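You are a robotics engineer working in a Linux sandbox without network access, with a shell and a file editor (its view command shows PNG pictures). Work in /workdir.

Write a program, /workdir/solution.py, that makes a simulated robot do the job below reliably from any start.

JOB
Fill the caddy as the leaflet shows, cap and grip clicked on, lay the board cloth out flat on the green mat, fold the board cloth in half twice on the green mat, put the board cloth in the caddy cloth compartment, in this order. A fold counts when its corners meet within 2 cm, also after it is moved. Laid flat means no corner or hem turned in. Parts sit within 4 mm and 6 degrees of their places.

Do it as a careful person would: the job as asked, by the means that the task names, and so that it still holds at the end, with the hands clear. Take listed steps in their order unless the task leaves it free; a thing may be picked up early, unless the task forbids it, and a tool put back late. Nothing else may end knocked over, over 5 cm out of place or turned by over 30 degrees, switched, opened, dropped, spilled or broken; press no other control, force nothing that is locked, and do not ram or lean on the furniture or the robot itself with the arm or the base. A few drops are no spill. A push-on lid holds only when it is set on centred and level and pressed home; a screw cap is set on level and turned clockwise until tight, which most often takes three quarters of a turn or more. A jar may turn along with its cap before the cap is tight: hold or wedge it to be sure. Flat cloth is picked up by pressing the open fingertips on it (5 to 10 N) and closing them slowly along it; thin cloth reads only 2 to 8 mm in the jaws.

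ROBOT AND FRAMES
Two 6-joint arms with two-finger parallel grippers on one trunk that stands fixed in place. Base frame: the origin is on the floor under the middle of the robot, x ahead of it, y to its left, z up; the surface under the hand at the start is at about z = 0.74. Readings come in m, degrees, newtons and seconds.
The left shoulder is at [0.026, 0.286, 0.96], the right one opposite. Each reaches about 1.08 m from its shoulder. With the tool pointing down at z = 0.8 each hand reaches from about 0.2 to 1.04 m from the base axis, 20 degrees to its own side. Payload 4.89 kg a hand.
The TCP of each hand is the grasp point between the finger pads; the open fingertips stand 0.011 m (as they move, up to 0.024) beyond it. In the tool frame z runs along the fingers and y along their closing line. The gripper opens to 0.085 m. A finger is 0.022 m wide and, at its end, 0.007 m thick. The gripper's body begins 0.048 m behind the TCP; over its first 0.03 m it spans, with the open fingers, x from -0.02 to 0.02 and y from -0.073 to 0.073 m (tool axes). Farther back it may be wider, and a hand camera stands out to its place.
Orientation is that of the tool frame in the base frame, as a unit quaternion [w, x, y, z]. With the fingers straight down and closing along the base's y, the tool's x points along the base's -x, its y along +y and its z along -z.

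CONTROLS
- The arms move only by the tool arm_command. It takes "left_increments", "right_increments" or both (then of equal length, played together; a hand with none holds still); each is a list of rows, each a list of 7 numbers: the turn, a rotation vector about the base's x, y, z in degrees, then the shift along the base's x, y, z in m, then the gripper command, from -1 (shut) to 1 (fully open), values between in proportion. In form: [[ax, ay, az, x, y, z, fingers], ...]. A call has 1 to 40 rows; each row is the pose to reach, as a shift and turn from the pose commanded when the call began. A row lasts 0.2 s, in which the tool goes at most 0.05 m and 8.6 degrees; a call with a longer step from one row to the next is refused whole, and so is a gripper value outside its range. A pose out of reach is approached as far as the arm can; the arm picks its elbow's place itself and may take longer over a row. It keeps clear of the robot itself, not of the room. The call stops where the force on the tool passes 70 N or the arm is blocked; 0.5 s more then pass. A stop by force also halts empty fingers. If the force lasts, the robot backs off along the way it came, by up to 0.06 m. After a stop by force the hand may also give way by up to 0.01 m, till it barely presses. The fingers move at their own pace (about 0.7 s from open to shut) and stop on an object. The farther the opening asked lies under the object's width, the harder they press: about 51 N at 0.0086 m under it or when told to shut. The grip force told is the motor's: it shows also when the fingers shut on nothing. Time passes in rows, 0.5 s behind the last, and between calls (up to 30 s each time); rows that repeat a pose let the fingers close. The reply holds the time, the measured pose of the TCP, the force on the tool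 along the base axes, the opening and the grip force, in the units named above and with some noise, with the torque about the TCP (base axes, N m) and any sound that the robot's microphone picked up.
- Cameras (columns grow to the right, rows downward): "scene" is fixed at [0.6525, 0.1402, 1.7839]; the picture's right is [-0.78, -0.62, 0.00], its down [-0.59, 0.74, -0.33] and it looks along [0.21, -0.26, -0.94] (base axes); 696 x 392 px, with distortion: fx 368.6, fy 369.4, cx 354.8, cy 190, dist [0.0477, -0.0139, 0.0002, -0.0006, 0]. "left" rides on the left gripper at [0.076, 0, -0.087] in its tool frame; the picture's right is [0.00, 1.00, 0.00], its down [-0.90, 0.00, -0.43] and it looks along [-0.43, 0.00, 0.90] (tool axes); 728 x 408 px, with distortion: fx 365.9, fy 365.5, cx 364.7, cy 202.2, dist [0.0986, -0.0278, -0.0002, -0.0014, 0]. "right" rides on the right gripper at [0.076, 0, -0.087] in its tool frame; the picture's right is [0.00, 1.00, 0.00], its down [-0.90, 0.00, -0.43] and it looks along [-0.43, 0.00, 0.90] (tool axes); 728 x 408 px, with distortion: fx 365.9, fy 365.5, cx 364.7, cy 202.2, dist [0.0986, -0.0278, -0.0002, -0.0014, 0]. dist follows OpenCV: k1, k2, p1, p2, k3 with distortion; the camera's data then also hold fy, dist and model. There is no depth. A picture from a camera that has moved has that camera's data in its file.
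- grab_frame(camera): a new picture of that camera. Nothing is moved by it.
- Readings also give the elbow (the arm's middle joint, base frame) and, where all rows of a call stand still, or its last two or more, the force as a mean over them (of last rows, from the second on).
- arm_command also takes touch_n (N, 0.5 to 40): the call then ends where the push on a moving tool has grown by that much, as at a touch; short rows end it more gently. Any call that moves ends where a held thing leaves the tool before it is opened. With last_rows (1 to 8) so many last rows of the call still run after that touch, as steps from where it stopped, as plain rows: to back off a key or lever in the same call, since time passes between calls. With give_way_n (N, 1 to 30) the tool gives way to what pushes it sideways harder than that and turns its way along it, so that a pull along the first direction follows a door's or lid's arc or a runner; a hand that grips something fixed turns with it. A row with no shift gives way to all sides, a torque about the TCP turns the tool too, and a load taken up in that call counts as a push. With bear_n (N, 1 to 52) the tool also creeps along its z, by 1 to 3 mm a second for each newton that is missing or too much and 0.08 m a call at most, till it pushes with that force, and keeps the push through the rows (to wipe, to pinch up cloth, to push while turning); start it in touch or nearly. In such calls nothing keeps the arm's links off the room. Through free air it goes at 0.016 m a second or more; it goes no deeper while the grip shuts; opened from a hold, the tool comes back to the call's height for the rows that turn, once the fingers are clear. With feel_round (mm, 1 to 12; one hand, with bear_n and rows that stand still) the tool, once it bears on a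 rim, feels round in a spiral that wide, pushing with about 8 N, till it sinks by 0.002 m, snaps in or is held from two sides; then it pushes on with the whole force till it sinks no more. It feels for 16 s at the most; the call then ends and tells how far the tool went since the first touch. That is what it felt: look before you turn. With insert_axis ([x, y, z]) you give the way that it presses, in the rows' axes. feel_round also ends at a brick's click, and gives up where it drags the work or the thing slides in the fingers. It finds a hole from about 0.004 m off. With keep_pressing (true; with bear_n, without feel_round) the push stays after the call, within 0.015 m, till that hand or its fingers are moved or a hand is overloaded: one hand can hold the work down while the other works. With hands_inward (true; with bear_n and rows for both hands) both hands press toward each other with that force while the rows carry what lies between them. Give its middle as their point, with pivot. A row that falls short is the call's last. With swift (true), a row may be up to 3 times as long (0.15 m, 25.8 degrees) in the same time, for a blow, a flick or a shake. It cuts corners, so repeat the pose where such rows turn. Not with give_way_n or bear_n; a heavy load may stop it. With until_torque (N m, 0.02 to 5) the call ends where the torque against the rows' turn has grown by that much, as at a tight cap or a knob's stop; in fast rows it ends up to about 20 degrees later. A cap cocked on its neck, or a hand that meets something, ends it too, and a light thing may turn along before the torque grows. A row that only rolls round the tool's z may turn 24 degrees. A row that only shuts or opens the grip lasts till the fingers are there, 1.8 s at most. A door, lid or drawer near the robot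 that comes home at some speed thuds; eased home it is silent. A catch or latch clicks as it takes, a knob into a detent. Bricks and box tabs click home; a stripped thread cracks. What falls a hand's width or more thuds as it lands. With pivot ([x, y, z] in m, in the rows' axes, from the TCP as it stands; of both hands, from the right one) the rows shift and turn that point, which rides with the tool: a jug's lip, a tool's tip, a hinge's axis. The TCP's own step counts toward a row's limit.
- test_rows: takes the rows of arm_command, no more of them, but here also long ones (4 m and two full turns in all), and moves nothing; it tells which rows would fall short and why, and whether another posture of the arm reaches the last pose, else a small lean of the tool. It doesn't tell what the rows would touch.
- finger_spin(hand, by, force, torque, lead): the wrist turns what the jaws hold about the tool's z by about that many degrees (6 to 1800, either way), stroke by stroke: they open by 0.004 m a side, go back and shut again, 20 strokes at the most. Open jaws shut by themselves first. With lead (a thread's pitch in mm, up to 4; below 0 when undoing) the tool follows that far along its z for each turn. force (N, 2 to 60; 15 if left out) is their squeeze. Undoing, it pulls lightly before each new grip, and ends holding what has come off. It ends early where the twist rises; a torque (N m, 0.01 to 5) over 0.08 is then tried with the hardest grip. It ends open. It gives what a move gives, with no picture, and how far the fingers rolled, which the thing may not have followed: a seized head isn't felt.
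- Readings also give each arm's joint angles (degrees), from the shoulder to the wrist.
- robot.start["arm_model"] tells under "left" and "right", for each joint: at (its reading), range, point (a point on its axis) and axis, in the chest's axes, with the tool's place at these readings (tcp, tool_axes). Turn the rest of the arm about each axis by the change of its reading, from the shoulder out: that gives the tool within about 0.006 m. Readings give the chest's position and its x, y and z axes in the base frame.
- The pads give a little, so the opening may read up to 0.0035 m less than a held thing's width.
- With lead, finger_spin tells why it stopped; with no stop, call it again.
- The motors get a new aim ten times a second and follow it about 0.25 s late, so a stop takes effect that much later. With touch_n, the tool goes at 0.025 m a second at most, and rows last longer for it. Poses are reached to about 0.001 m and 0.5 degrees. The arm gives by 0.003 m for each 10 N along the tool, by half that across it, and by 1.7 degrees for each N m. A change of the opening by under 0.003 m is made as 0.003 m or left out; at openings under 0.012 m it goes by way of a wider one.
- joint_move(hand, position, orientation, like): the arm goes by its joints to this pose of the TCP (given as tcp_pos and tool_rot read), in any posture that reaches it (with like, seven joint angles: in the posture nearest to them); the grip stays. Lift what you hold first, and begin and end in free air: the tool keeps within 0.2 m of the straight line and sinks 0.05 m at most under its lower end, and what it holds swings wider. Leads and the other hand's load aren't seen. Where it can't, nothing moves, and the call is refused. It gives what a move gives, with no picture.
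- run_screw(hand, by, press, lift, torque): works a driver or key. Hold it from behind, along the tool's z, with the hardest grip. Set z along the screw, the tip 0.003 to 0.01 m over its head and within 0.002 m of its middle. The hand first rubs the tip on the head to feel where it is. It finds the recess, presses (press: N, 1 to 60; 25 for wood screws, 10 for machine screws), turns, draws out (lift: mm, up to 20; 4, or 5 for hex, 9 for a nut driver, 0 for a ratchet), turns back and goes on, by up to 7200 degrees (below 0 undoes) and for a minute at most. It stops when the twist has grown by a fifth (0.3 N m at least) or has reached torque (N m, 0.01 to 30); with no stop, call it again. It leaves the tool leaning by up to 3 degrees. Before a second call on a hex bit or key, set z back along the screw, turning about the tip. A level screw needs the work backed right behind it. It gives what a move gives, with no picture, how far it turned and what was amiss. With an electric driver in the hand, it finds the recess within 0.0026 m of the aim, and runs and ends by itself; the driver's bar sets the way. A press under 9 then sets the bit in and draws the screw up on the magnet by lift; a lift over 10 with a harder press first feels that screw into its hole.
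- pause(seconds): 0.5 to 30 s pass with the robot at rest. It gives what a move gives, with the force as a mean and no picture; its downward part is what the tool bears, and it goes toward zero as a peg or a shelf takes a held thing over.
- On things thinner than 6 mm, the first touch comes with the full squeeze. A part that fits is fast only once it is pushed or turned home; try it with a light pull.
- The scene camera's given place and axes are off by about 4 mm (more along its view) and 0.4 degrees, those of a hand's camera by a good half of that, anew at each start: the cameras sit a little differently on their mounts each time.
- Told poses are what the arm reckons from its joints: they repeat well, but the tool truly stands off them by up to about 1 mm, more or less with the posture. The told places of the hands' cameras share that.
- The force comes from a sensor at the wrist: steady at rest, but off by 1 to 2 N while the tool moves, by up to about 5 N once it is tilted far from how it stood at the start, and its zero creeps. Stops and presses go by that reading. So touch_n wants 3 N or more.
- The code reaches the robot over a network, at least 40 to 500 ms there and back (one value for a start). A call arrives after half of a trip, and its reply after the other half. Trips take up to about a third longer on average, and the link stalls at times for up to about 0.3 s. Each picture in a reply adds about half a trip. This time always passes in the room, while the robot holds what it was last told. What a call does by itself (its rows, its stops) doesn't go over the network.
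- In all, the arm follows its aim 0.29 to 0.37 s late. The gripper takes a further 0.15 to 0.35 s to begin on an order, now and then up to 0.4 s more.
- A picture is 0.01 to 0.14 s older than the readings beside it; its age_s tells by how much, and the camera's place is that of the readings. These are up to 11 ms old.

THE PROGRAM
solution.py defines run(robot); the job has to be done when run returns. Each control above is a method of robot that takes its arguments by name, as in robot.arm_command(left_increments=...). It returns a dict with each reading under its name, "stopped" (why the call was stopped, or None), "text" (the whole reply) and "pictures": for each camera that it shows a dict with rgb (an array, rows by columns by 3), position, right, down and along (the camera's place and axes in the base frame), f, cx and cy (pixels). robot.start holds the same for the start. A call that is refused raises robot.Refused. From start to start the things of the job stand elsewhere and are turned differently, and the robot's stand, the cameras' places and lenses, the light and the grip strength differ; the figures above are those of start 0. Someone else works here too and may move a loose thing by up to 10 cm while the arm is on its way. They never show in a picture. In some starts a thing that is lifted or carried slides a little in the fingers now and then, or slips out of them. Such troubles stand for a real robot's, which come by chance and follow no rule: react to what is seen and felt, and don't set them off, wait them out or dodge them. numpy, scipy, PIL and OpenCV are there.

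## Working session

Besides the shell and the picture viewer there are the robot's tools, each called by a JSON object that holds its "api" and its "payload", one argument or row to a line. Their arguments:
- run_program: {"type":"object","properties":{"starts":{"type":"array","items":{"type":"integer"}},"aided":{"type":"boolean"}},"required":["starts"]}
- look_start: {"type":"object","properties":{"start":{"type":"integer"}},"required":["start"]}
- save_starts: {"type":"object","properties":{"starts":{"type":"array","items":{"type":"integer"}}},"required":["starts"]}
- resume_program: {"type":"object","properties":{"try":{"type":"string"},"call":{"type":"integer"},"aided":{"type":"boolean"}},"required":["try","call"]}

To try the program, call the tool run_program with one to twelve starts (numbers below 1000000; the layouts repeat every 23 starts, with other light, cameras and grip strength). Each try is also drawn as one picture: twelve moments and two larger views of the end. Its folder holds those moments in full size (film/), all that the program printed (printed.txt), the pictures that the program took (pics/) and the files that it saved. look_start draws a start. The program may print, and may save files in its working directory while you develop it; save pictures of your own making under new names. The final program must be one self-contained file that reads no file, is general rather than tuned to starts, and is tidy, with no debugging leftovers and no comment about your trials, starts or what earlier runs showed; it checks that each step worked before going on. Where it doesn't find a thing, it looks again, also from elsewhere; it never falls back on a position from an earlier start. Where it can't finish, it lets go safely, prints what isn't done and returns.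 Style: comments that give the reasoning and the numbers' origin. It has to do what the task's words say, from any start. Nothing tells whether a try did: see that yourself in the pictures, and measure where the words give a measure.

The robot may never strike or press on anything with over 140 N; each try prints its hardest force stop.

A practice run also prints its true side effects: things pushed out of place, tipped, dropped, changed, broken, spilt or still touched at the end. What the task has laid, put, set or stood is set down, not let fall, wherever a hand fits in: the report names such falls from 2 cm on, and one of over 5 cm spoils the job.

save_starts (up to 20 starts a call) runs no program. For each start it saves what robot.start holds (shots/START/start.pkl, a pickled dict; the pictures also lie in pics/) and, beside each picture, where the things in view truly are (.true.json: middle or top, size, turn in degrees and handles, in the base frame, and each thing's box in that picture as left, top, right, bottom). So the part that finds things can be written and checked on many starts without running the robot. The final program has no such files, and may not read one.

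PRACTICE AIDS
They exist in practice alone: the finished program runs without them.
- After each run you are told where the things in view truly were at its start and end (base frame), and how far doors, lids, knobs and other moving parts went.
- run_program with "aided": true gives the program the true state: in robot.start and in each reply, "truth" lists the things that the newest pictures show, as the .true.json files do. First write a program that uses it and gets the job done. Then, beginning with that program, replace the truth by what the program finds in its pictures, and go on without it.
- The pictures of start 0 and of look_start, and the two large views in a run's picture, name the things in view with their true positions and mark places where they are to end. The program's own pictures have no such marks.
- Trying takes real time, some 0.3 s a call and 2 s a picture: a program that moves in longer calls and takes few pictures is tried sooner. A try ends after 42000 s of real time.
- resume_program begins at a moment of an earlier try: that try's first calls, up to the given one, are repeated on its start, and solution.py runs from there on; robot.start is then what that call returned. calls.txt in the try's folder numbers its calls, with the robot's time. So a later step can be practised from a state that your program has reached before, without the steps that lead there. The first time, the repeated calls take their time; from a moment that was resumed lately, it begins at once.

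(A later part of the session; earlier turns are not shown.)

View /workdir/dev/a.png

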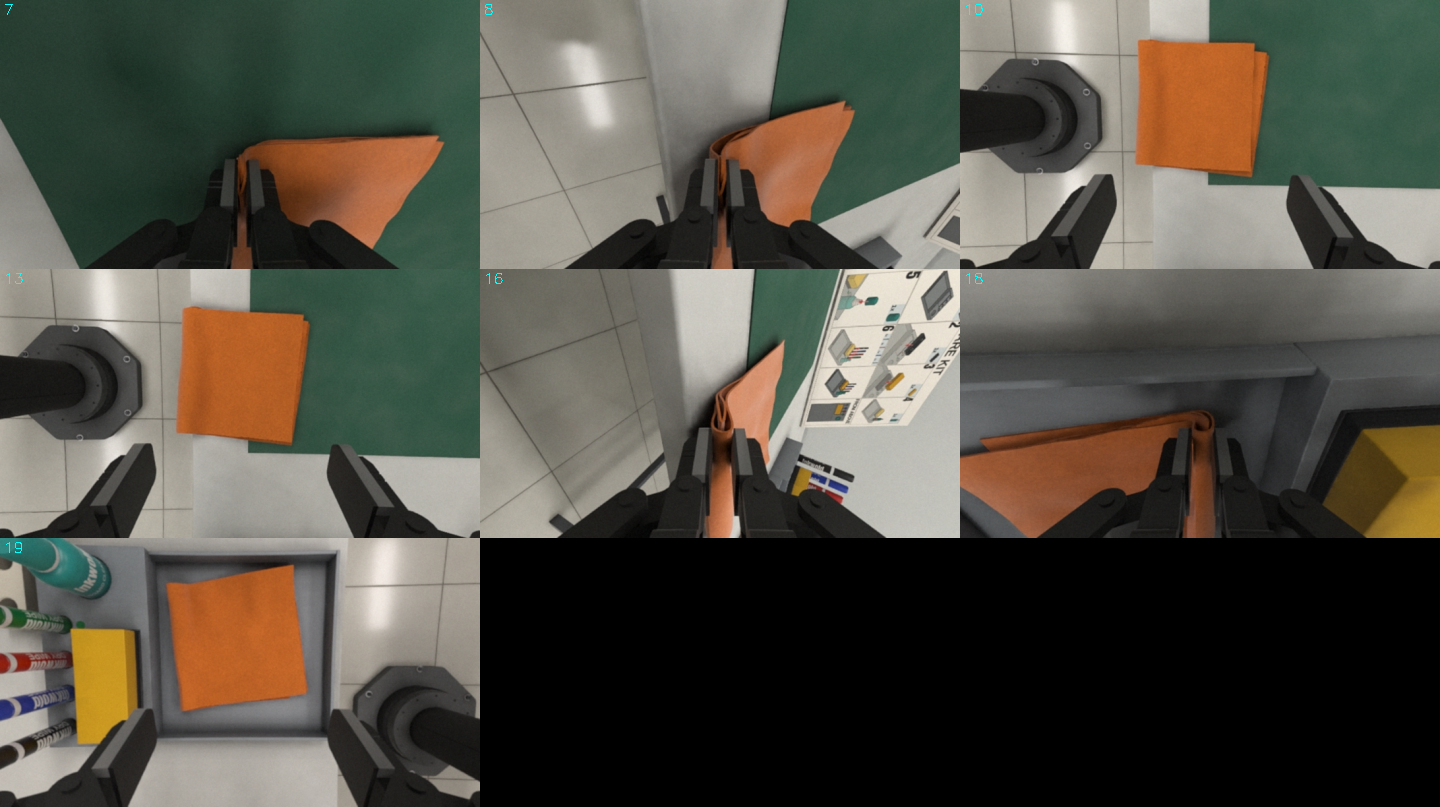

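```bash
cd /workdir && cp -r src dev/src_112 && wc -l src/*.py && cat src/a_base.py src/z_dbg.py src/g_run.py src/t_lab.py src/t_x.py
```

```text
   293 src/a_base.py
   154 src/b_things.py
   289 src/c_eyes.py
   242 src/c_see.py
   573 src/d_kit.py
   140 src/e_shape.py
   671 src/f_cloth.py
    19 src/g_run.py
    11 src/t_all.py
    13 src/t_cloth.py
     7 src/t_drag.py
    19 src/t_draw.py
    23 src/t_drop.py
    15 src/t_f.py
    13 src/t_k.py
    13 src/t_k0.py
     8 src/t_kit.py
    27 src/t_lab.py
    38 src/t_lib.py
    11 src/t_res.py
    24 src/t_survey.py
    46 src/t_truth.py
     7 src/t_x.py
    18 src/z_dbg.py
  2674 total
"""Fill the board-care caddy, then spread, fold and stow the board cloth.

Lengths are in metres, angles in degrees, forces in newtons, all in the base frame.
A pose is a pair (position, rotation matrix).
"""
import re
from collections import namedtuple
from copy import copy
from itertools import permutations, product

import cv2
import numpy as np
from scipy.optimize import linear_sum_assignment
from scipy.spatial.transform import Rotation
np.set_printoptions(precision=4, suppress=True, linewidth=170)  #DBG

LEFT, RIGHT = HANDS = ('left', 'right')
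SIDE = {LEFT: -1, RIGHT: 1}
TABLE = 0.74
UP, DOWN = np.array([0., 0., 1.]), [0, 0, -1]


class Trouble(Exception):
    """A step that did not work, even after it was tried again."""


# ---------------------------------------------------------------- geometry

def unit(v):
    v = np.asarray(v, float)
    return v / np.maximum(np.linalg.norm(v, axis=-1, keepdims=True), 1e-12)


def norm(v):
    return np.linalg.norm(v, axis=-1)


def turn(vector):
    return Rotation.from_rotvec(vector, degrees=True).as_matrix()


def turn_of(R):
    return Rotation.from_matrix(R).as_rotvec(degrees=True)


def rx(angle):
    return turn(np.multiply.outer(angle, [1., 0., 0.]))


def ry(angle):
    return turn(np.multiply.outer(angle, [0., 1., 0.]))


def rz(angle):
    return turn(np.multiply.outer(angle, UP))


def at(xy, z):
    return np.array([xy[0], xy[1], z], float)


def bearing(v):
    return np.degrees(np.arctan2(v[1], v[0]))


def heading(angle):
    return np.array([np.cos(np.radians(angle)), np.sin(np.radians(angle))])


def wrap(angle, period=360):
    return (angle + period / 2) % period - period / 2


def grid(*axes):
    """Every combination of the given values, one to a row."""
    return np.stack(np.meshgrid(*axes, indexing='ij'), -1).reshape(-1, len(axes)).astype(float)


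def between(a, b, share):
    """The pose that lies this share of the way from one to the other."""
    return a[0] + share * (b[0] - a[0]), turn(share * turn_of(b[1] @ a[1].T)) @ a[1]


def tool(spin=0., lean=0., roll=0.):
    """Fingers down, leaning toward the bearing `spin`, with the camera on the side behind."""
    return rz(spin) @ ry(-np.asarray(lean)) @ rx(roll) @ np.diag([-1., 1., -1.])


# ---------------------------------------------------------------- the arms' shape

# From robot.start["arm_model"]: the first joints stand here, upper arm and forearm span 0.817,
# the wrist is set off by 0.134 and 0.1, and the TCP lies 0.242 beyond it.
BASE = {LEFT: np.array([0.06, 0.42, 0.96]), RIGHT: np.array([0.06, -0.42, 0.96])}
MAX_STRETCH, MAX_ROLL = 0.806, 172
CAMERA, SIGHT = np.array([0.076, 0., -0.087]), unit([-0.43, 0., 0.90])
OPEN, FINGER = 0.085, 0.011     # the widest opening, and half a finger's width


def wrist(hand, p, z):
    """The wrist's centre, the normal of the arm's plane and the middle wrist joint's axis."""
    centre = p - 0.242 * z
    d = centre - BASE[hand]
    offset = np.arcsin(np.minimum(0.134 / np.hypot(d[..., 0], d[..., 1]), 1))
    swing = np.arctan2(d[..., 1], d[..., 0]) - SIDE[hand] * offset
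    normal = np.stack([-np.sin(swing), np.cos(swing), 0 * swing], -1)
    return centre, normal, unit(np.cross(z, normal))


def posture(hand, p, R):
    """How far the arm is stretched, and how far its last joint is rolled."""
    z, x = R[..., 2], R[..., 0]
    centre, normal, axis = wrist(hand, p, z)
    stretch = norm(centre - 0.1 * axis - SIDE[hand] * 0.134 * normal - BASE[hand])
    return stretch, np.degrees(np.arctan2((np.cross(axis, x) * z).sum(-1), -(axis * x).sum(-1)))


def in_reach(hand, p, R):
    stretch, roll = posture(hand, p, R)
    return (stretch < MAX_STRETCH) & (abs(roll) < MAX_ROLL)


def rolled(hand, p, z, roll):
    """The orientation that has its fingers along z and the last joint at that roll."""
    x = turn(-z * roll) @ -wrist(hand, p, z)[2]
    return np.stack([x, np.cross(z, x), z], -1)


def tip(gap):
    """How far the fingertips stand beyond the TCP: they swing on 57 mm links, 11 to 24.5 mm."""
    return -0.0323 + np.sqrt(0.057 ** 2 - (gap / 2 - 0.005) ** 2)


def clearance(hand, p, R, gap, balls):
    """For each pose, the least room between the hand or forearm and the balls (x, y, z, radius)."""
    if not len(balls):
        return np.ones(len(p))
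    X = balls[:, :3].astype(np.float32)
    q = ((X - p[:, None]) @ R).astype(np.float32)
    q[..., 1] = abs(q[..., 1])

    def box(low, high):
        return norm(np.maximum(np.maximum(np.float32(low) - q, q - np.float32(high)), 0))

    def link(a, b):
        d, e = X - a[:, None], (b - a)[:, None]
        share = np.clip((d * e).sum(-1) / (e * e).sum(-1), 0, 1)
        return norm(d - share[..., None] * e) - 0.045

    centre, normal, axis = wrist(hand, p, R[..., 2])
    bend = centre - 0.1 * axis
    forearm = bend - SIDE[hand] * 0.134 * normal
    barrel = np.hypot(np.maximum(norm(q[..., :2]) - 0.039, 0),
                      np.maximum(abs(q[..., 2] + 0.18) - 0.105, 0))
    room = np.min([box([-0.011, gap / 2, -0.03], [0.011, gap / 2 + 0.012, tip(gap)]),  # fingers
                   box([-0.02, 0, -0.08], [0.02, gap / 2 + 0.03, -0.03]),              # knuckles
                   box([0.03, 0, -0.125], [0.10, 0.022, -0.07]),                       # camera
                   box([-0.056, 0, -0.128], [0, 0.018, -0.084]),                       # plug box
                   barrel, link(centre + 0.02 * axis, bend), link(bend, forearm),
                   link(forearm, forearm + 0.2 * unit(BASE[hand] - forearm))], 0)
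    return (room - balls[:, 3]).min(1)


def lowest(p, R, gap):
    """The height of the hand's lowest point."""
    corners = np.vstack([grid([-0.011, 0.011], [-gap / 2 - 0.007, gap / 2 + 0.007], [tip(gap)]),
                         grid([-0.02, 0.02], [-gap / 2 - 0.03, gap / 2 + 0.03], [-0.03]),
                         grid([-0.056, 0.10], [-0.022, 0.022], [-0.075]),
                         grid([-0.04, 0.04], [-0.04, 0.04], [-0.08, -0.28])])
    return p[..., 2] + (R[..., 2, :] @ corners.T).min(-1)


# ---------------------------------------------------------------- moving

class Arms:
    """Moves to poses in the base frame, on top of the robot's rows of increments."""

    def __init__(self, robot):
        self.robot, self.last = robot, robot.start
        self.gap = {hand: OPEN for hand in HANDS}   # the openings asked for
        self.heard = ''
        self.rest = {}      # the rows that a stop has left over

    def pos(self, hand):
        return np.array(self.last[hand + '_tcp_pos'])

    def rot(self, hand):
        return Rotation.from_quat(np.roll(self.last[hand + '_tool_rot'], -1)).as_matrix()

    def pose(self, hand):
        return self.pos(hand), self.rot(hand)

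    def opening(self, hand):
        return self.last[hand + '_finger_gap']

    def force(self, hand):
        return np.array(self.last.get(hand + '_mean force', self.last[hand + '_force']))

    def torque(self, hand):
        return np.array(self.last[hand + '_wrist_torque'])

    def send(self, paths, gaps=None, **options):
        """Play one pose to a row for each hand. True if every row was reached."""
        gaps, done = gaps or {}, 0
        count = len(next(iter(paths.values())))
        finished = True
        while done < count and finished:
            rows = {}
            for hand, path in paths.items():
                p0, R0 = self.pose(hand)
                rows[hand] = []
                for k in range(done, min(done + 40, count)):
                    swing = turn_of(path[k][1] @ R0.T)
                    if norm(swing) > 165:   # a rotation vector would jump at half a turn
                        break
                    gap = gaps[hand][k] if hand in gaps else self.gap[hand]
                    rows[hand].append([*map(float, swing), *map(float, path[k][0] - p0),
                                       float(np.clip(2 * gap / OPEN - 1, -1, 1))])
            size = min(map(len, rows.values()))
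            self.last = self.robot.arm_command(
                **{hand + '_increments': rows[hand][:size] for hand in rows}, **options)
            stop = re.search(r'row (\d+)', self.last['stopped'] or '')
            done += int(stop[1]) - 1 if stop else size
            self.heard += ''.join(line for line in self.last['text'].splitlines() if 'heard' in line)
            finished = not self.last['stopped'] and 'out of reach' not in self.last['text']
            self.tell(options)  #DBG
        self.gap.update({hand: gaps[hand][-1] for hand in gaps})
        self.rest = {hand: path[done:] for hand, path in paths.items()}
        return finished

    def tell(self, options):  #DBG
        for l in self.last['text'].split('\n'):  #DBG
            if 'force on the tool changed' in l or ('touch_n' in options and 'touch' in l and 'sound' not in l): continue  #DBG
            if any(w in l for w in ('reach', 'sound', 'heard', 'stopped', 'click', 'went', 'left the', 'meet')): dbg('   !', self.last['time'], l[:230])  #DBG

    def go(self, ways, step=0.045, hold=0, ease=False, **options):
        """Move each hand through its poses in straight lines, `step` to a row.

        The last joint's roll is blended, so that it never winds past its end. `hold` rows of
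        standing still follow. An orientation of None keeps the one before.
        """
        ways = {hand: [way] if isinstance(way, tuple) else way for hand, way in ways.items()}
        paths = {hand: [] for hand in ways}
        now = {hand: self.pose(hand) for hand in ways}
        for leg in zip(*ways.values()):
            goal = {hand: (np.array(p, float), now[hand][1] if R is None else R)
                    for hand, (p, R) in zip(ways, leg)}
            rolls = {hand: (posture(hand, *now[hand])[1], posture(hand, *goal[hand])[1])
                     for hand in ways}
            count = 1
            for hand in ways:
                length = norm(goal[hand][0] - now[hand][0])
                swing = np.degrees(np.arccos(min(1, now[hand][1][:, 2] @ goal[hand][1][:, 2])))
                # A row may turn by 8.6 degrees; the arm's own swing adds to the roll.
                count = max(count, length / step,
                            (abs(rolls[hand][1] - rolls[hand][0]) + swing) / 7.5 + 15 * length)
            count = int(np.ceil(count * (1.5 if ease else 1)))
            before = now
            for t in np.arange(1, count + 1) / count:
                t, row = t * t * (3 - 2 * t) if ease else t, {}
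                for hand in ways:
                    (p0, R0), (p1, R1), (roll0, roll1) = now[hand], goal[hand], rolls[hand]
                    p, z = p0 + t * (p1 - p0), unit(R0[:, 2] + t * (R1[:, 2] - R0[:, 2]))
                    row[hand] = p, rolled(hand, p, z, roll0 + t * (roll1 - roll0))
                # With the wrist nearly straight, the hand can turn faster still.
                parts = 1 + max(norm(turn_of(row[hand][1] @ before[hand][1].T)) for hand in ways) // 8.2
                for hand in ways:
                    paths[hand] += [between(before[hand], row[hand], k / parts) for k in np.arange(parts) + 1]
                before = row
            now = goal
        return self.send({hand: path + path[-1:] * hold for hand, path in paths.items()}, **options)

    def move(self, hand, *poses, **options):
        return self.go({hand: list(poses)}, **options)

    def travel(self, hand, *poses):
        """Move through free air, and come to rest."""
        if not self.move(hand, *poses, hold=1) and self.last['stopped']:
            raise Trouble(f'the {hand} hand was stopped on its way')

    def shift(self, hand, by, **options):
        return self.move(hand, (self.pos(hand) + by, None), **options)

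    def grip(self, gaps, rows=1, hold=0, **options):
        """Bring the jaws to these openings, evenly over so many rows."""
        steps = {hand: [*np.linspace(self.gap[hand], gap, rows + 1)[1:], *[gap] * hold]
                 for hand, gap in gaps.items()}
        return self.send({hand: [self.pose(hand)] * (rows + hold) for hand in gaps}, steps, **options)

    def picture(self, camera):
        reply = self.robot.grab_frame(camera=camera)
        self.truth = reply.get('truth')  #DBG
        keep(self, reply['pictures'][camera], camera)  #DBG
        return reply['pictures'][camera]
import pickle, os  #DBG
_LOG = []  #DBG
_N = [0]  #DBG
def dbg(*a, loud=False):  #DBG
    line = ' '.join(('%.4f' % x if isinstance(x, float) else str(x)) for x in a)  #DBG
    open('log.txt', 'a').write(line + '\n')  #DBG
    if loud: print(line)  #DBG
def keep(arms, pic, camera):  #DBG
    _N[0] += 1; name = 'v%03d_%s' % (_N[0], camera)  #DBG
    cv2.imwrite(name + '.png', pic['rgb'][:, :, ::-1])  #DBG
    pickle.dump(dict({k: v for k, v in pic.items() if k != 'rgb'}, truth=arms.truth, camera=camera, state={k: v for k, v in arms.last.items() if k.startswith(('left', 'right', 'time'))}), open(name + '.pkl', 'wb'))  #DBG
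    dbg('  pic', name, arms.last['time'])  #DBG
LOOP, CAP = True, 1600  #DBG
_RNG = np.random.default_rng(int.from_bytes(os.urandom(4), 'little'))  #DBG
def pick(name, *values):  #DBG
    v = values[_RNG.integers(len(values))]; dbg('PICK', name, v); return v  #DBG
LAB, LEANS = False, (40,)  #DBG
GAPS = (0.045, 0.055)  #DBG
# ---------------------------------------------------------------- the job

def run(robot):
    arms = Arms(robot)
    eyes = Eyes(arms)
    kit = Kit(arms, eyes)
    cloth = Cloth(arms, eyes, kit)
    steps = [('filling the caddy', kit, [eyes.survey, kit.fill]),
             ('spreading, folding and stowing the cloth', cloth, [kit.park_caddy, cloth.put_away])]
    for name, worker, actions in steps:
        try:
            for action in actions:
                action()
            dbg('DONE', name, '%.0f' % arms.last['time'], loud=True)  #DBG
            pickle.dump(dict(things=[(k, t.name, t.p, t.R, [(c.name, c.p, c.R, c.sunk) for c in t.contents]) for k, t in eyes.things.items()], mounts=eyes.mounts, mat=eyes.mat.p, fixed=eyes.fixed), open('eyes.pkl', 'wb'))  #DBG
        except (Trouble, robot.Refused) as trouble:
            print(f'Not done: {name}, because {trouble}.')
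            break
    arms.go(PARK)
def setup(robot, fresh):
    arms = Arms(robot); eyes = Eyes(arms); kit = Kit(arms, eyes); c = Cloth(arms, eyes, kit)
    if fresh: arms.go(PARK, hold=1)
    eyes.snap('scene'); T = {t['name']: t for t in arms.truth}
    m = T['green mat']; eyes.mat = Thing('mat', at(m.get('top', m.get('centre')), MAT_Z))
    eyes.things['caddy'] = Thing('caddy', at(T['kit caddy']['centre'], TABLE + 0.001), rz(T['kit caddy']['yaw']))
    return arms, eyes, kit, c
def corners(c, cam='scene'):
    c.truth('x', cam); return c.C[c.order] * 1000
def order_folded(c):
    c.truth('x', 'scene'); C = c.C; o = np.argsort(-C[:, 1]); a = o[:2][np.argsort(-C[o[:2], 2])]; b = o[2:][np.argsort(C[o[2:], 2])]
    c.order = [*a, *b]
def show(D): return ' '.join('%4d%4d%4d|' % tuple(q) for q in D.round())
def loud(c):
    old = c.truth
    def truth(tag, cam=None):
        d = old(tag, cam)
        if tag not in ('look', 'x') and len(c.C): D = c.C[c.order] * 1000; print('%-8s' % tag, show(D - D.mean(0)), D.mean(0).round(), round(1000 * d[-1]))
        return d
    c.truth = truth
def hanging(robot):
    arms, eyes, kit, c = setup(robot, False); arms.gap = {LEFT: 0, RIGHT: 0}; c.order = [1, 2, 3, 0]; loud(c)
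    eyes.mounts[LEFT] = np.array([0.0012, -0.0007, 0.0049, -0.0438, 0.0898, -0.2509])
    kit.see_caddy = kit.park_caddy = lambda: None
    ends = {hand: c.fingertips(hand) for hand in HANDS}
    middle, back = (ends[LEFT] + ends[RIGHT]) / 2, (ry(-45) @ rz(90)).T
    return arms, eyes, kit, c, Pair({hand: (back @ (ends[hand] - middle), back @ arms.rot(hand)) for hand in HANDS}), middle[1]
LAB, GAPS = True, (0.06,)
def run(robot):
    arms, eyes, kit, c, pair, y = hanging(robot)
    c.lay(pair, y, 0.135, 0.715, 90)
    c.let_go(0.025, {hand: 0.04 * unit([-1, 0, 1]) for hand in HANDS})
    c.neaten([0.77, y], MAT_Z, 1, 0.014, 'FOLD2')
    c.stow()
```

```bash
cd /workdir && sed -n 1,420p src/f_cloth.py
```

```text
# ---------------------------------------------------------------- spreading, folding, stowing

BITE = 0.04     # the opening with which the cloth is pinched


def tips(xyz, R, gap=0.):
    """The pose that has the middle between the fingertips at this point."""
    return np.array(xyz, float) - tip(gap) * R[:, 2], R


def hovering(xy, R, gap, distance=0.14):
    """From where the fingers come down on a spot: along their own axis, which keeps the two arms apart."""
    return tips(at(xy, MAT_Z) - distance * R[:, 2], R, gap)


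class Pair:
    """The hands as one body: for each, its fingertips' place from their middle and its orientation."""

    def __init__(self, hands):
        self.hands = hands

    @classmethod
    def abreast(cls, width, spin, lean):
        return cls({hand: (np.array([0, -SIDE[hand] * width / 2, 0]), tool(SIDE[hand] * spin, lean))
                    for hand in HANDS})

    def poses(self, x, y, z, tilt=0., spin=0.):
        """The hands' poses, with the fingers tilted forward by at least that, and more for reach."""
        for more in range(0, 40, 2):
            swing = ry(-tilt - more) @ rz(spin)
            poses = {hand: tips([x, y, z] + swing @ place, swing @ R) for hand, (place, R) in self.hands.items()}
            if all(posture(hand, *pose)[0] < MAX_STRETCH for hand, pose in poses.items()):
                break
        if more: dbg('   more tilt', x, y, z, tilt, more)  #DBG
        return poses

    def ways(self, stops):
        poses = [self.poses(*stop) for stop in stops]
        return {hand: [pose[hand] for pose in poses] for hand in self.hands}


class Spoilt(Exception):
    """A move went wrong, and the cloth has to be looked at anew."""


class Cloth:
    def __init__(self, arms, eyes, kit):
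        self.arms, self.eyes, self.kit = arms, eyes, kit
        self.seen = None    # its latest outline
        self.tried = []     # where corners were pinched
        self.tolerance = 0.024
        self.zero = 0.      # what the force sensors read just before the fingers touched down

    @property
    def y(self):
        return self.eyes.mat.p[1]

    # ---- looking

    def park(self, hand):
        if norm(self.arms.pos(hand) - PARK[hand][0]) > 0.01:
            self.arms.gap[hand] = OPEN
            self.arms.travel(hand, PARK[hand])

    def calibrate(self):
        """Three views of the mat's edges tell how the left camera sits on its mount."""
        self.park(RIGHT)
        self.eyes.find_mat()
        pictures = self.eyes.around(LEFT, self.eyes.mat.p, 0.42, (90, 0, -90))
        self.eyes.mat = fit(self.eyes.mat, pictures, STANDING, reaches=(12, 8, 5, 3, 2.5), calibrate=True)
        dbg('mat', self.eyes.mat.p, self.eyes.mat.yaw, self.eyes.mat.match, self.eyes.mounts[LEFT])  #DBG

    def view(self, target, distance):
        """The hand that is nearer to the target, and its picture from above; the other keeps out of the way."""
        hand, other = (LEFT, RIGHT) if target[1] > self.y - 0.12 else (RIGHT, LEFT)
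        self.park(other)
        self.arms.gap[hand] = OPEN
        return hand, self.eyes.look(hand, at(target, TABLE), SIDE[hand] * 90, distance)

    def whereabouts(self):
        plan = Plan([TABLE_EDGE - 0.05, self.y - 0.7], [1.15, self.y + 0.8], 0.004)
        for y in (0.2, -0.1, -0.4, 0.5):
            _, picture = self.view([0.8, self.y + y], 0.52)
            for patch in plan.patches(plan.votes([picture], 'orange', MAT_Z) > 0.5, 0.004, 0.01):
                return patch.mean(0)
        raise Trouble('the cloth is nowhere to be seen')

    def look(self, target, distance, z=MAT_Z + 0.001):
        """Get the cloth's whole outline. Returns the hand that saw it."""
        for _ in range(5):
            hand, picture = self.view(target, distance)
            plan = Plan(np.subtract(target[:2], 0.3), np.add(target[:2], 0.3), 0.001)
            mask = plan.votes([picture], 'orange', z) > 0.5
            mask = cv2.morphologyEx(np.uint8(mask), cv2.MORPH_CLOSE, plan.disc(0.002))
            if mask.sum() * plan.cell ** 2 < 0.004:
                target = self.whereabouts()
                continue
            self.seen = Outline(plan, mask)
            self.audit(picture, plan, z)  #DBG
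            shown = cv2.erode(picture.sample(plan.where(picture, z), picture.free), plan.disc(0.003), borderValue=0)
            if plan.read(shown, self.seen.xy).all():
                return hand
            target, distance = self.seen.middle, min(distance + 0.06, 0.58)
        raise Trouble('the cloth cannot be seen as a whole')

    def truth(self, tag, camera=None):  #DBG
        if camera and self.arms.robot.start.get('truth'): self.arms.picture(camera)  #DBG
        for t in self.arms.truth or ():  #DBG
            if t['name'] == 'board cloth':  #DBG
                C = np.array(t['own_corners']); self.C = C; d = sorted(norm(a - b) for i, a in enumerate(C) for b in C[:i])  #DBG
                dbg('TRUE', tag, '%.0f' % self.arms.last['time'], C.round(3).tolist(), 'open', t['lies_open'], 'top', t['top_z'], 'pairs', (np.array(d) * 1000).round().astype(int).tolist())  #DBG
                return d  #DBG

    def audit(self, picture, plan, z):  #DBG
        o = self.seen; self.C = np.zeros((0, 3)); self.truth('look')  #DBG
        dbg('  seen area %.4f' % o.area, 'quad', o.quad.round(3).tolist(), 'sides', (o.sides * 1000).round().astype(int), 'missing', (o.missing * 1000).round().astype(int))  #DBG
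        im = np.clip(picture.sample(plan.where(picture, z))[::-1, ::-1, ::-1] * 190, 0, 255).astype(np.uint8).copy()  #DBG
        px = lambda q: (int(len(im[0]) - 1 - (q[1] - plan.low[1]) / plan.cell), int(len(im) - 1 - (q[0] - plan.low[0]) / plan.cell))  #DBG
        for k, q in enumerate(self.C): cv2.circle(im, px(q), 5, (255, 0, 0), -1)  #DBG
        cv2.imwrite('t%03d.png' % _N[0], im)  #DBG

    # ---- the hands' moves

    def fingertips(self, hand):
        return self.arms.pos(hand) + tip(0) * self.arms.rot(hand)[:, 2]

    def orientation(self, hand, places, spins, leans, gap):
        """The orientation nearest to the first spin and lean in which the hand gets to all the places."""
        options = [(abs(spin - spins[0]) + 0.7 * abs(lean - leans[0]), tool(spin, lean))
                   for spin in spins for lean in leans]
        obstacles = self.eyes.obstacles()
        for _, R in sorted(options, key=lambda option: option[0]):
            p = np.array([pose[0] for xy in places for pose in (tips(at(xy, TABLE), R, gap), hovering(xy, R, gap))])
            Rs = np.tile(R, (len(p), 1, 1))
            if in_reach(hand, p, Rs).all() and clearance(hand, p, Rs, gap, obstacles).min() > 0.006:
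                return R
        return None

    def touch(self, spots, gap, over=0.016, distance=0.14):
        """Set the fingertips down on these spots: for each hand a place and an orientation."""
        arms = self.arms
        if any(R is None for _, R in spots.values()):
            raise Spoilt
        arms.gap.update({hand: gap for hand in spots})
        if not arms.go({hand: [hovering(xy, R, gap, distance), tips(at(xy, MAT_Z + over), R, gap)]
                        for hand, (xy, R) in spots.items()}, hold=3):
            raise Spoilt
        self.zero = float(np.clip(max(arms.force(hand)[2] for hand in spots), -2, 3))
        for hand, (xy, R) in spots.items():
            arms.move(hand, tips(at(xy, TABLE - 0.005), R, gap), touch_n=4)

    def pressing(self, force):
        return dict(bear_n=force + self.zero, insert_axis=DOWN)

    def holding(self, hand):
        """The jaws read 0 when they are empty, 0.002 on a single ridge of cloth and 0.008 on a wad."""
        return 0.001 < self.arms.opening(hand) < 0.012

    def pinch(self, hands, thickness=0.0045):
        """Close slowly while pressing on the cloth, which rises in a ridge between the fingers."""
        for rows, force in ((5, 8), (3, 4)):    # weak jaws stick on the mat until the push is eased
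            self.arms.grip({hand: 0 for hand in hands}, rows=rows, hold=2, **self.pressing(force))
            dbg('  pinched', [(h, self.fingertips(h).round(4).tolist(), self.arms.opening(h)) for h in hands])  #DBG
            if max(map(self.arms.opening, hands)) < thickness:
                break
        if not all(map(self.holding, hands)):
            raise Spoilt

    def carry(self, ways, **options):
        arms = self.arms
        done = arms.go(ways, **options)
        for _ in range(3):      # a wad that gives in the jaws stops the move too
            if 'left the tool' in (arms.last['stopped'] or '') and all(map(self.holding, ways)):
                done = arms.send(arms.rest)
        if not done or not all(map(self.holding, ways)):
            dbg('LOST', [self.arms.opening(h) for h in ways], self.arms.last['stopped'])  #DBG
            raise Spoilt

    def let_go(self, gap, back):
        """Open, draw the fingers out of the cloth that way, and rise."""
        arms = self.arms
        arms.grip({hand: gap for hand in back}, rows=2)
        arms.go({hand: [(arms.pos(hand) + back[hand], None), (arms.pos(hand) + back[hand] + 0.1 * UP, None)]
                 for hand in back}, step=0.025)

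    def along_fingers(self):
        return {hand: -0.04 * self.arms.rot(hand)[:, 2] for hand in HANDS}

    def rise(self, *hands):
        self.arms.go({hand: [(self.arms.pos(hand) + by, None) for by in ([0, 0, 0.04], [-0.02, 0, 0.13])] for hand in hands})

    def settle(self):
        """After a mishap: lay on the table whatever the hands still hold, and let go."""
        arms = self.arms
        held = [hand for hand in HANDS if self.holding(hand)]
        keeper = [hand for hand in held if self.fingertips(hand)[2] > 0.765][:1]
        for hand in HANDS:
            if hand not in keeper and norm(arms.pos(hand) - PARK[hand][0]) > 0.01:
                self.let_go(0.03, {hand: 0.01 * UP})
                self.park(hand)
        try:
            for hand in keeper:
                self.trail(hand)
        except Spoilt:      # that hand lost it too
            self.let_go(0.03, {hand: 0.01 * UP for hand in keeper})

    # ---- spreading

    def corner_grip(self, hand, corner, depth):
        """Leaning back a little, the fingers press with their inner edge, where the corner is wide enough."""
        xy = corner.xy + depth * corner.into
        R = self.orientation(hand, [xy], [bearing(corner.into)], (-4, -10, -16, -22, 6, 14, 22), BITE)
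        return None if R is None or xy[0] < TABLE_EDGE + 0.03 else (xy, R)

    def take_corner(self, corners):
        """Pinch the first of these corners that is in reach and was not just tried. Returns it and the hand."""
        corners = sorted(corners, key=lambda corner: any(norm(corner.xy - xy) < 0.02 for xy in self.tried[-2:]))
        for corner, hand in product([*corners, *self.seen.spots()], HANDS):
            grips = [self.corner_grip(hand, corner, depth) for depth in (0.022, 0.035)]
            if None not in grips:
                break
        else:
            raise Trouble('the cloth is out of reach')
        self.tried.append(corner.xy)
        self.park(RIGHT if hand == LEFT else LEFT)
        for xy, R in grips:
            self.touch({hand: (xy, R)}, BITE, over=0.06)
            try:
                self.pinch([hand])
                self.carry({hand: tips(at(xy, TABLE + 0.04), R)}, step=0.015, hold=1)
                return corner, hand
            except Spoilt:
                self.let_go(BITE, {hand: 0.01 * UP})
        raise Spoilt

    def open_out(self):
        """Draw a corner at one side away from the heap's long axis: its pleats open like a fan."""
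        seen = self.seen
        middle, along = rectangle(seen.xy)
        home = np.array([0.78, self.y])

        def outward(corner):
            return heading(along + 90) * np.sign((corner.xy - middle) @ heading(along + 90))

        def worth(corner):
            return ((corner.xy - middle + 0.3 * (home - middle)) @ outward(corner)
                    - 0.3 * abs((corner.xy - middle) @ heading(along)) - 0.0012 * max(corner.angle - 105, 0))

        corner, hand = self.take_corner(sorted(seen.corners(), key=worth, reverse=True))
        start = corner.xy
        end = np.clip(start + 0.24 * unit(outward(corner) + 9 * (home - start)), home - [0.1, 0.1], home + [0.1, 0.3])
        dbg('OPEN OUT', hand, start, end)  #DBG
        R = self.orientation(hand, [end], bearing(start - end) + np.array([0, 30, -30, 60, -60, 90, -90, 135, -135, 180]),
                             (0, 10, -10, 20, -20, 30), 0)
        if R is None:
            raise Spoilt
        self.carry({hand: [tips(at(end, TABLE + 0.03), R), tips(at(end, MAT_Z + 0.008), R)]}, step=0.025)
        self.let_go(0.05, {hand: 0.02 * UP})
        return (seen.middle + end) / 2

    def trail(self, hand):
        """Let it hang at full length (its diagonal is 0.41), and lay it down in a line.

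        What touches down first hung lowest, so that end of the line is a true corner. The left hand
        lays it aslant, with that end where it reaches best.
        """
        arms = self.arms
        start, end = ([0.88, 0.38], [0.67, 0.02]) if hand == LEFT else ([0.88, self.y], [0.66, self.y + 0.05])
        alone = Pair({hand: (np.zeros(3), tool())})
        p = arms.pos(hand)
        above = at(p + 0.05 * unit(BASE[hand] - p), max(p[2], 0.98))    # the reach is shorter up there
        self.carry({hand: [(above, None), alone.poses(*start, 1.18, 35)[hand]]}, step=0.03, hold=5)
        self.carry(alone.ways([(*start, 1.14, 35), (*end, 0.765, 10)]), step=0.025)
        self.let_go(0.05, {hand: 0.02 * UP})
        return np.add(start, end) / 2

    def shake_out(self):
        """Hang it from an outlying corner; from a true one, that leaves it with nothing but pleats."""
        middle = self.seen.xy.mean(0)
        _, hand = self.take_corner(sorted(self.seen.corners(), key=lambda corner: (
            -norm(corner.xy - middle) - 0.5 * (corner.xy - middle) @ heading(60))))
        dbg('SHAKE OUT', hand)  #DBG
        return self.trail(hand)

    def end_grips(self):
        """Grips on two opposite corners: only those can lie so far apart."""
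        pairs = [(a, b) for a, b in permutations(self.seen.corners(), 2)
                 if norm(a.xy - b.xy) > 0.355 and a.xy[1] - b.xy[1] > 0.15]
        for ends in sorted(pairs, key=lambda ends: -norm(ends[0].xy - ends[1].xy)):
            grips = {hand: self.corner_grip(hand, corner, 0.028) for hand, corner in zip(HANDS, ends)}
            if None not in grips.values():
                return grips

    def hem_grip(self, hand, stretch, inward):
        """A grip near the start of this stretch of border that raises a ridge along it."""
        for k in range(18, 80, 4):
            along = unit(stretch[k + 40] - stretch[k - 8])
            across = inward * np.array([-along[1], along[0]])
            xy = stretch[k] + (0.008 + BITE / 2) * across
            # Both fingers have to be on the cloth with their whole width.
            if all(self.seen.depth(xy + side * (BITE / 2 + 0.002) * across - FINGER * along) > 0.004 for side in (-1, 1)):
                R = self.orientation(hand, [xy], bearing(along) + np.array([0, 12, -12, 24, -24]),
                                     (12, 6, 18, 0, 24, -6, -12, -18), BITE)
                return None if R is None else (xy, R)

    def hem_grips(self):
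        """Grips on both ends of a hem, if one is to be seen that the hands reach."""
        if self.seen.area < 0.031:
            return None     # a heap's border is all folds
        # What hung free in the last lay is now on the far side.
        hems = [hem for hem in self.seen.hems() if hem[0] < 3.5 and hem[1][:, 0].min() > TABLE_EDGE + 0.04]
        for odd, stretch in sorted(hems, key=lambda hem: hem[0] - 6 * hem[1][:, 0].mean()):
            ends = sorted([(stretch, 1), (stretch[::-1], -1)], key=lambda end: -end[0][0, 1])
            grips = {hand: self.hem_grip(hand, *end) for hand, end in zip(HANDS, ends)}
            dbg('hem %.1f' % odd, [e[0][0].round(3).tolist() for e in ends], [g is not None for g in grips.values()])  #DBG
            # One behind the other, the hands would be in each other's way.
            if None not in grips.values() and grips[LEFT][0][1] - grips[RIGHT][0][1] > 0.07:
                return grips

    def stretch(self):
        """Draw the hands apart until the held edge is taut; returns a width that is just slack."""
        arms = self.arms

        def pull():
            return (arms.force(RIGHT)[1] - arms.force(LEFT)[1]) / 2

        slack = pull()
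        for _ in range(30):
            width = self.fingertips(LEFT)[1] - self.fingertips(RIGHT)[1]
            if pull() - slack > 3.5 or width > 0.38:
                break
            self.carry({hand: (arms.pos(hand) - [0, SIDE[hand] * 0.004, 0], None) for hand in HANDS}, hold=2)
        dbg('  stretched', width, pull() - slack, [arms.opening(h) for h in HANDS])  #DBG
        return width - 0.006

    def hang_and_lay(self, grips):
        """Lift the cloth with both hands, stretch it, and lay it toward the robot.

        Dragged on, it unrolls what is tucked under at its far end. A held hem is let go beyond
        the table's edge, where it falls open.
        """
        arms = self.arms
        self.touch(grips, BITE, over=0.035)
        self.pinch(HANDS)
        width = norm(self.fingertips(LEFT) - self.fingertips(RIGHT))
        self.carry({hand: (arms.pos(hand) + 0.06 * UP, None) for hand in HANDS}, step=0.015, hold=1)
        self.carry(Pair.abreast(width - 0.015, 90, 15).poses(0.8, max(self.y, 0.06), 1.07, 15), step=0.03, hold=3)
        width = self.stretch()
        pair, y = Pair.abreast(width, 90, 15), max(self.y, width / 2 - 0.11)    # the right hand keeps off the caddy
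        self.truth('hanging', 'scene')  #DBG
        self.carry(pair.ways([(0.98, y, 1.05, 45)]), step=0.03, hold=3, ease=True)
        self.carry(pair.ways([(0.93, y, 0.98, 45), (0.82, y, 0.86, 45), (0.67, y, 0.775, 40)]), step=0.025, hold=1)
        # Only a sheet that lies open, or did so before, has weight enough on the table to stay there.
        plan = Plan([0.7, y - 0.25], [1.05, y + 0.25], 0.003)
        area = plan.votes([self.eyes.snap('scene')], 'orange', MAT_Z).sum() * plan.cell ** 2
        dbg('  lying %.4f' % area)  #DBG
        if area > 0.055 or (self.seen.area > 0.062 and 0.22 < width < 0.28):
            self.carry(pair.ways([(TABLE_EDGE - 0.04, y, 0.75, 45)]), step=0.025, hold=1)
        self.let_go(0.03, self.along_fingers())

    def draw_onto_mat(self, force):
        """Press lightly on its far corners, and draw it along until the near hem is on the mat.

        Leaning fingers press with their rear edge, which takes the cloth along; flat tips slide on it.
        Then they glide on over the corners' tips, which may have curled up.
        """
        arms, seen, spots, shifts = self.arms, self.seen, {}, {}
        depth, width = 0.011, 0.02
        for hand, corner in ((LEFT, FAR_LEFT), (RIGHT, FAR_RIGHT)):
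            start = seen.inside(corner, depth, width)
            end = np.array([0.964 - depth, self.y - SIDE[hand] * (seen.sides[2] / 2 + 0.001 - width)])
            R = self.orientation(hand, [start, end + [FINGER + depth - 0.004, 0]], SIDE[hand] * np.array([15, 0]), range(30, 46, 3), 0)
            spots[hand], shifts[hand] = (start + [FINGER, 0], R), at(end - start, 0)
        self.touch(spots, 0)
        arms.go({hand: [(arms.pos(hand) + share * shifts[hand], None) for share in (0, 0, 1)] for hand in HANDS},
                step=0.008, hold=2, **self.pressing(force))
        self.truth('drawn', 'scene')  #DBG
        arms.go({hand: [(arms.pos(hand) + [out * (depth - 0.006), -SIDE[hand] * out * (width - 0.006), up], None)
                        for out, up in ((0, 0.0045), (0, 0.0045), (1, 0.0045), (1, 0))] for hand in HANDS}, step=0.006, hold=2)
        self.rise(*HANDS)

    def iron(self, corner):
        """Flatten a kinked corner: drawn inward, a tip that is bent down unrolls; then it is pressed."""
        arms, quad = self.arms, self.seen.quad
        hand, other = (LEFT, RIGHT) if corner in (NEAR_LEFT, FAR_LEFT) else (RIGHT, LEFT)
        out = unit(quad[corner] - quad.mean(0))
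        xy = quad[corner] - 0.024 * out + [FINGER, 0]
        self.park(other)
        self.touch({hand: (xy, self.orientation(hand, [xy + 0.015 * out], [0], range(30, 46, 3), 0))}, 0, over=0.025)
        arms.move(hand, *[(arms.pos(hand) + at(by * out, up), None) for by, up in (
            (-0.008, 0), (-0.008, 0.004), (-0.008, 0.004), (0.006, 0.004), (0.006, 0), (0.006, 0), (0.013, 0))], step=0.004, hold=2)
        self.rise(hand)

    def on_mat(self):
        return self.eyes.on_mat(np.c_[self.seen.quad, np.full(4, MAT_Z)], 0).all()

    def spread(self):
        self.look(self.whereabouts() if self.seen is None else [0.78, self.y], 0.45)
        lays, force, ironed = 0, 3, False
        for k in range(60):
            seen, target = self.seen, np.array([0.78, self.y])
            if self.arms.last['time'] > CAP: raise Trouble('time cap')  #DBG
            whole, sharp = abs(seen.sides - CLOTH) < 0.009, seen.missing < np.interp(k, [6, 14], [0.007, 0.0095])
            # The near corners will be hidden by the first fold, which turns a kinked one in.
            sharp[:2] = seen.missing[:2] < (np.interp(k, [20, 40], [0.0065, 0.0095]) if ironed else 0.0042)
            lies_open = whole.all() and self.on_mat()
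            if lies_open and sharp.all():
                return
            try:
                if lies_open and not ironed and seen.missing.max() < 0.013:
                    ironed = True
                    dbg('IRON', np.flatnonzero(~sharp))  #DBG
                    for corner in np.flatnonzero(~sharp):
                        self.iron(corner)
                elif whole[2] and sharp[2:].all() and seen.quad[2:, 0].max() < 0.87 and seen.area > 0.055:
                    dbg('DRAW')  #DBG
                    force, ironed = min(force + 2, 9), False    # the fingers may have slid on it the time before
                    self.draw_onto_mat(force)
                elif grips := lays < 5 and (self.hem_grips() or self.end_grips()):
                    lays += 1 if seen.area > 0.06 else 0.5
```

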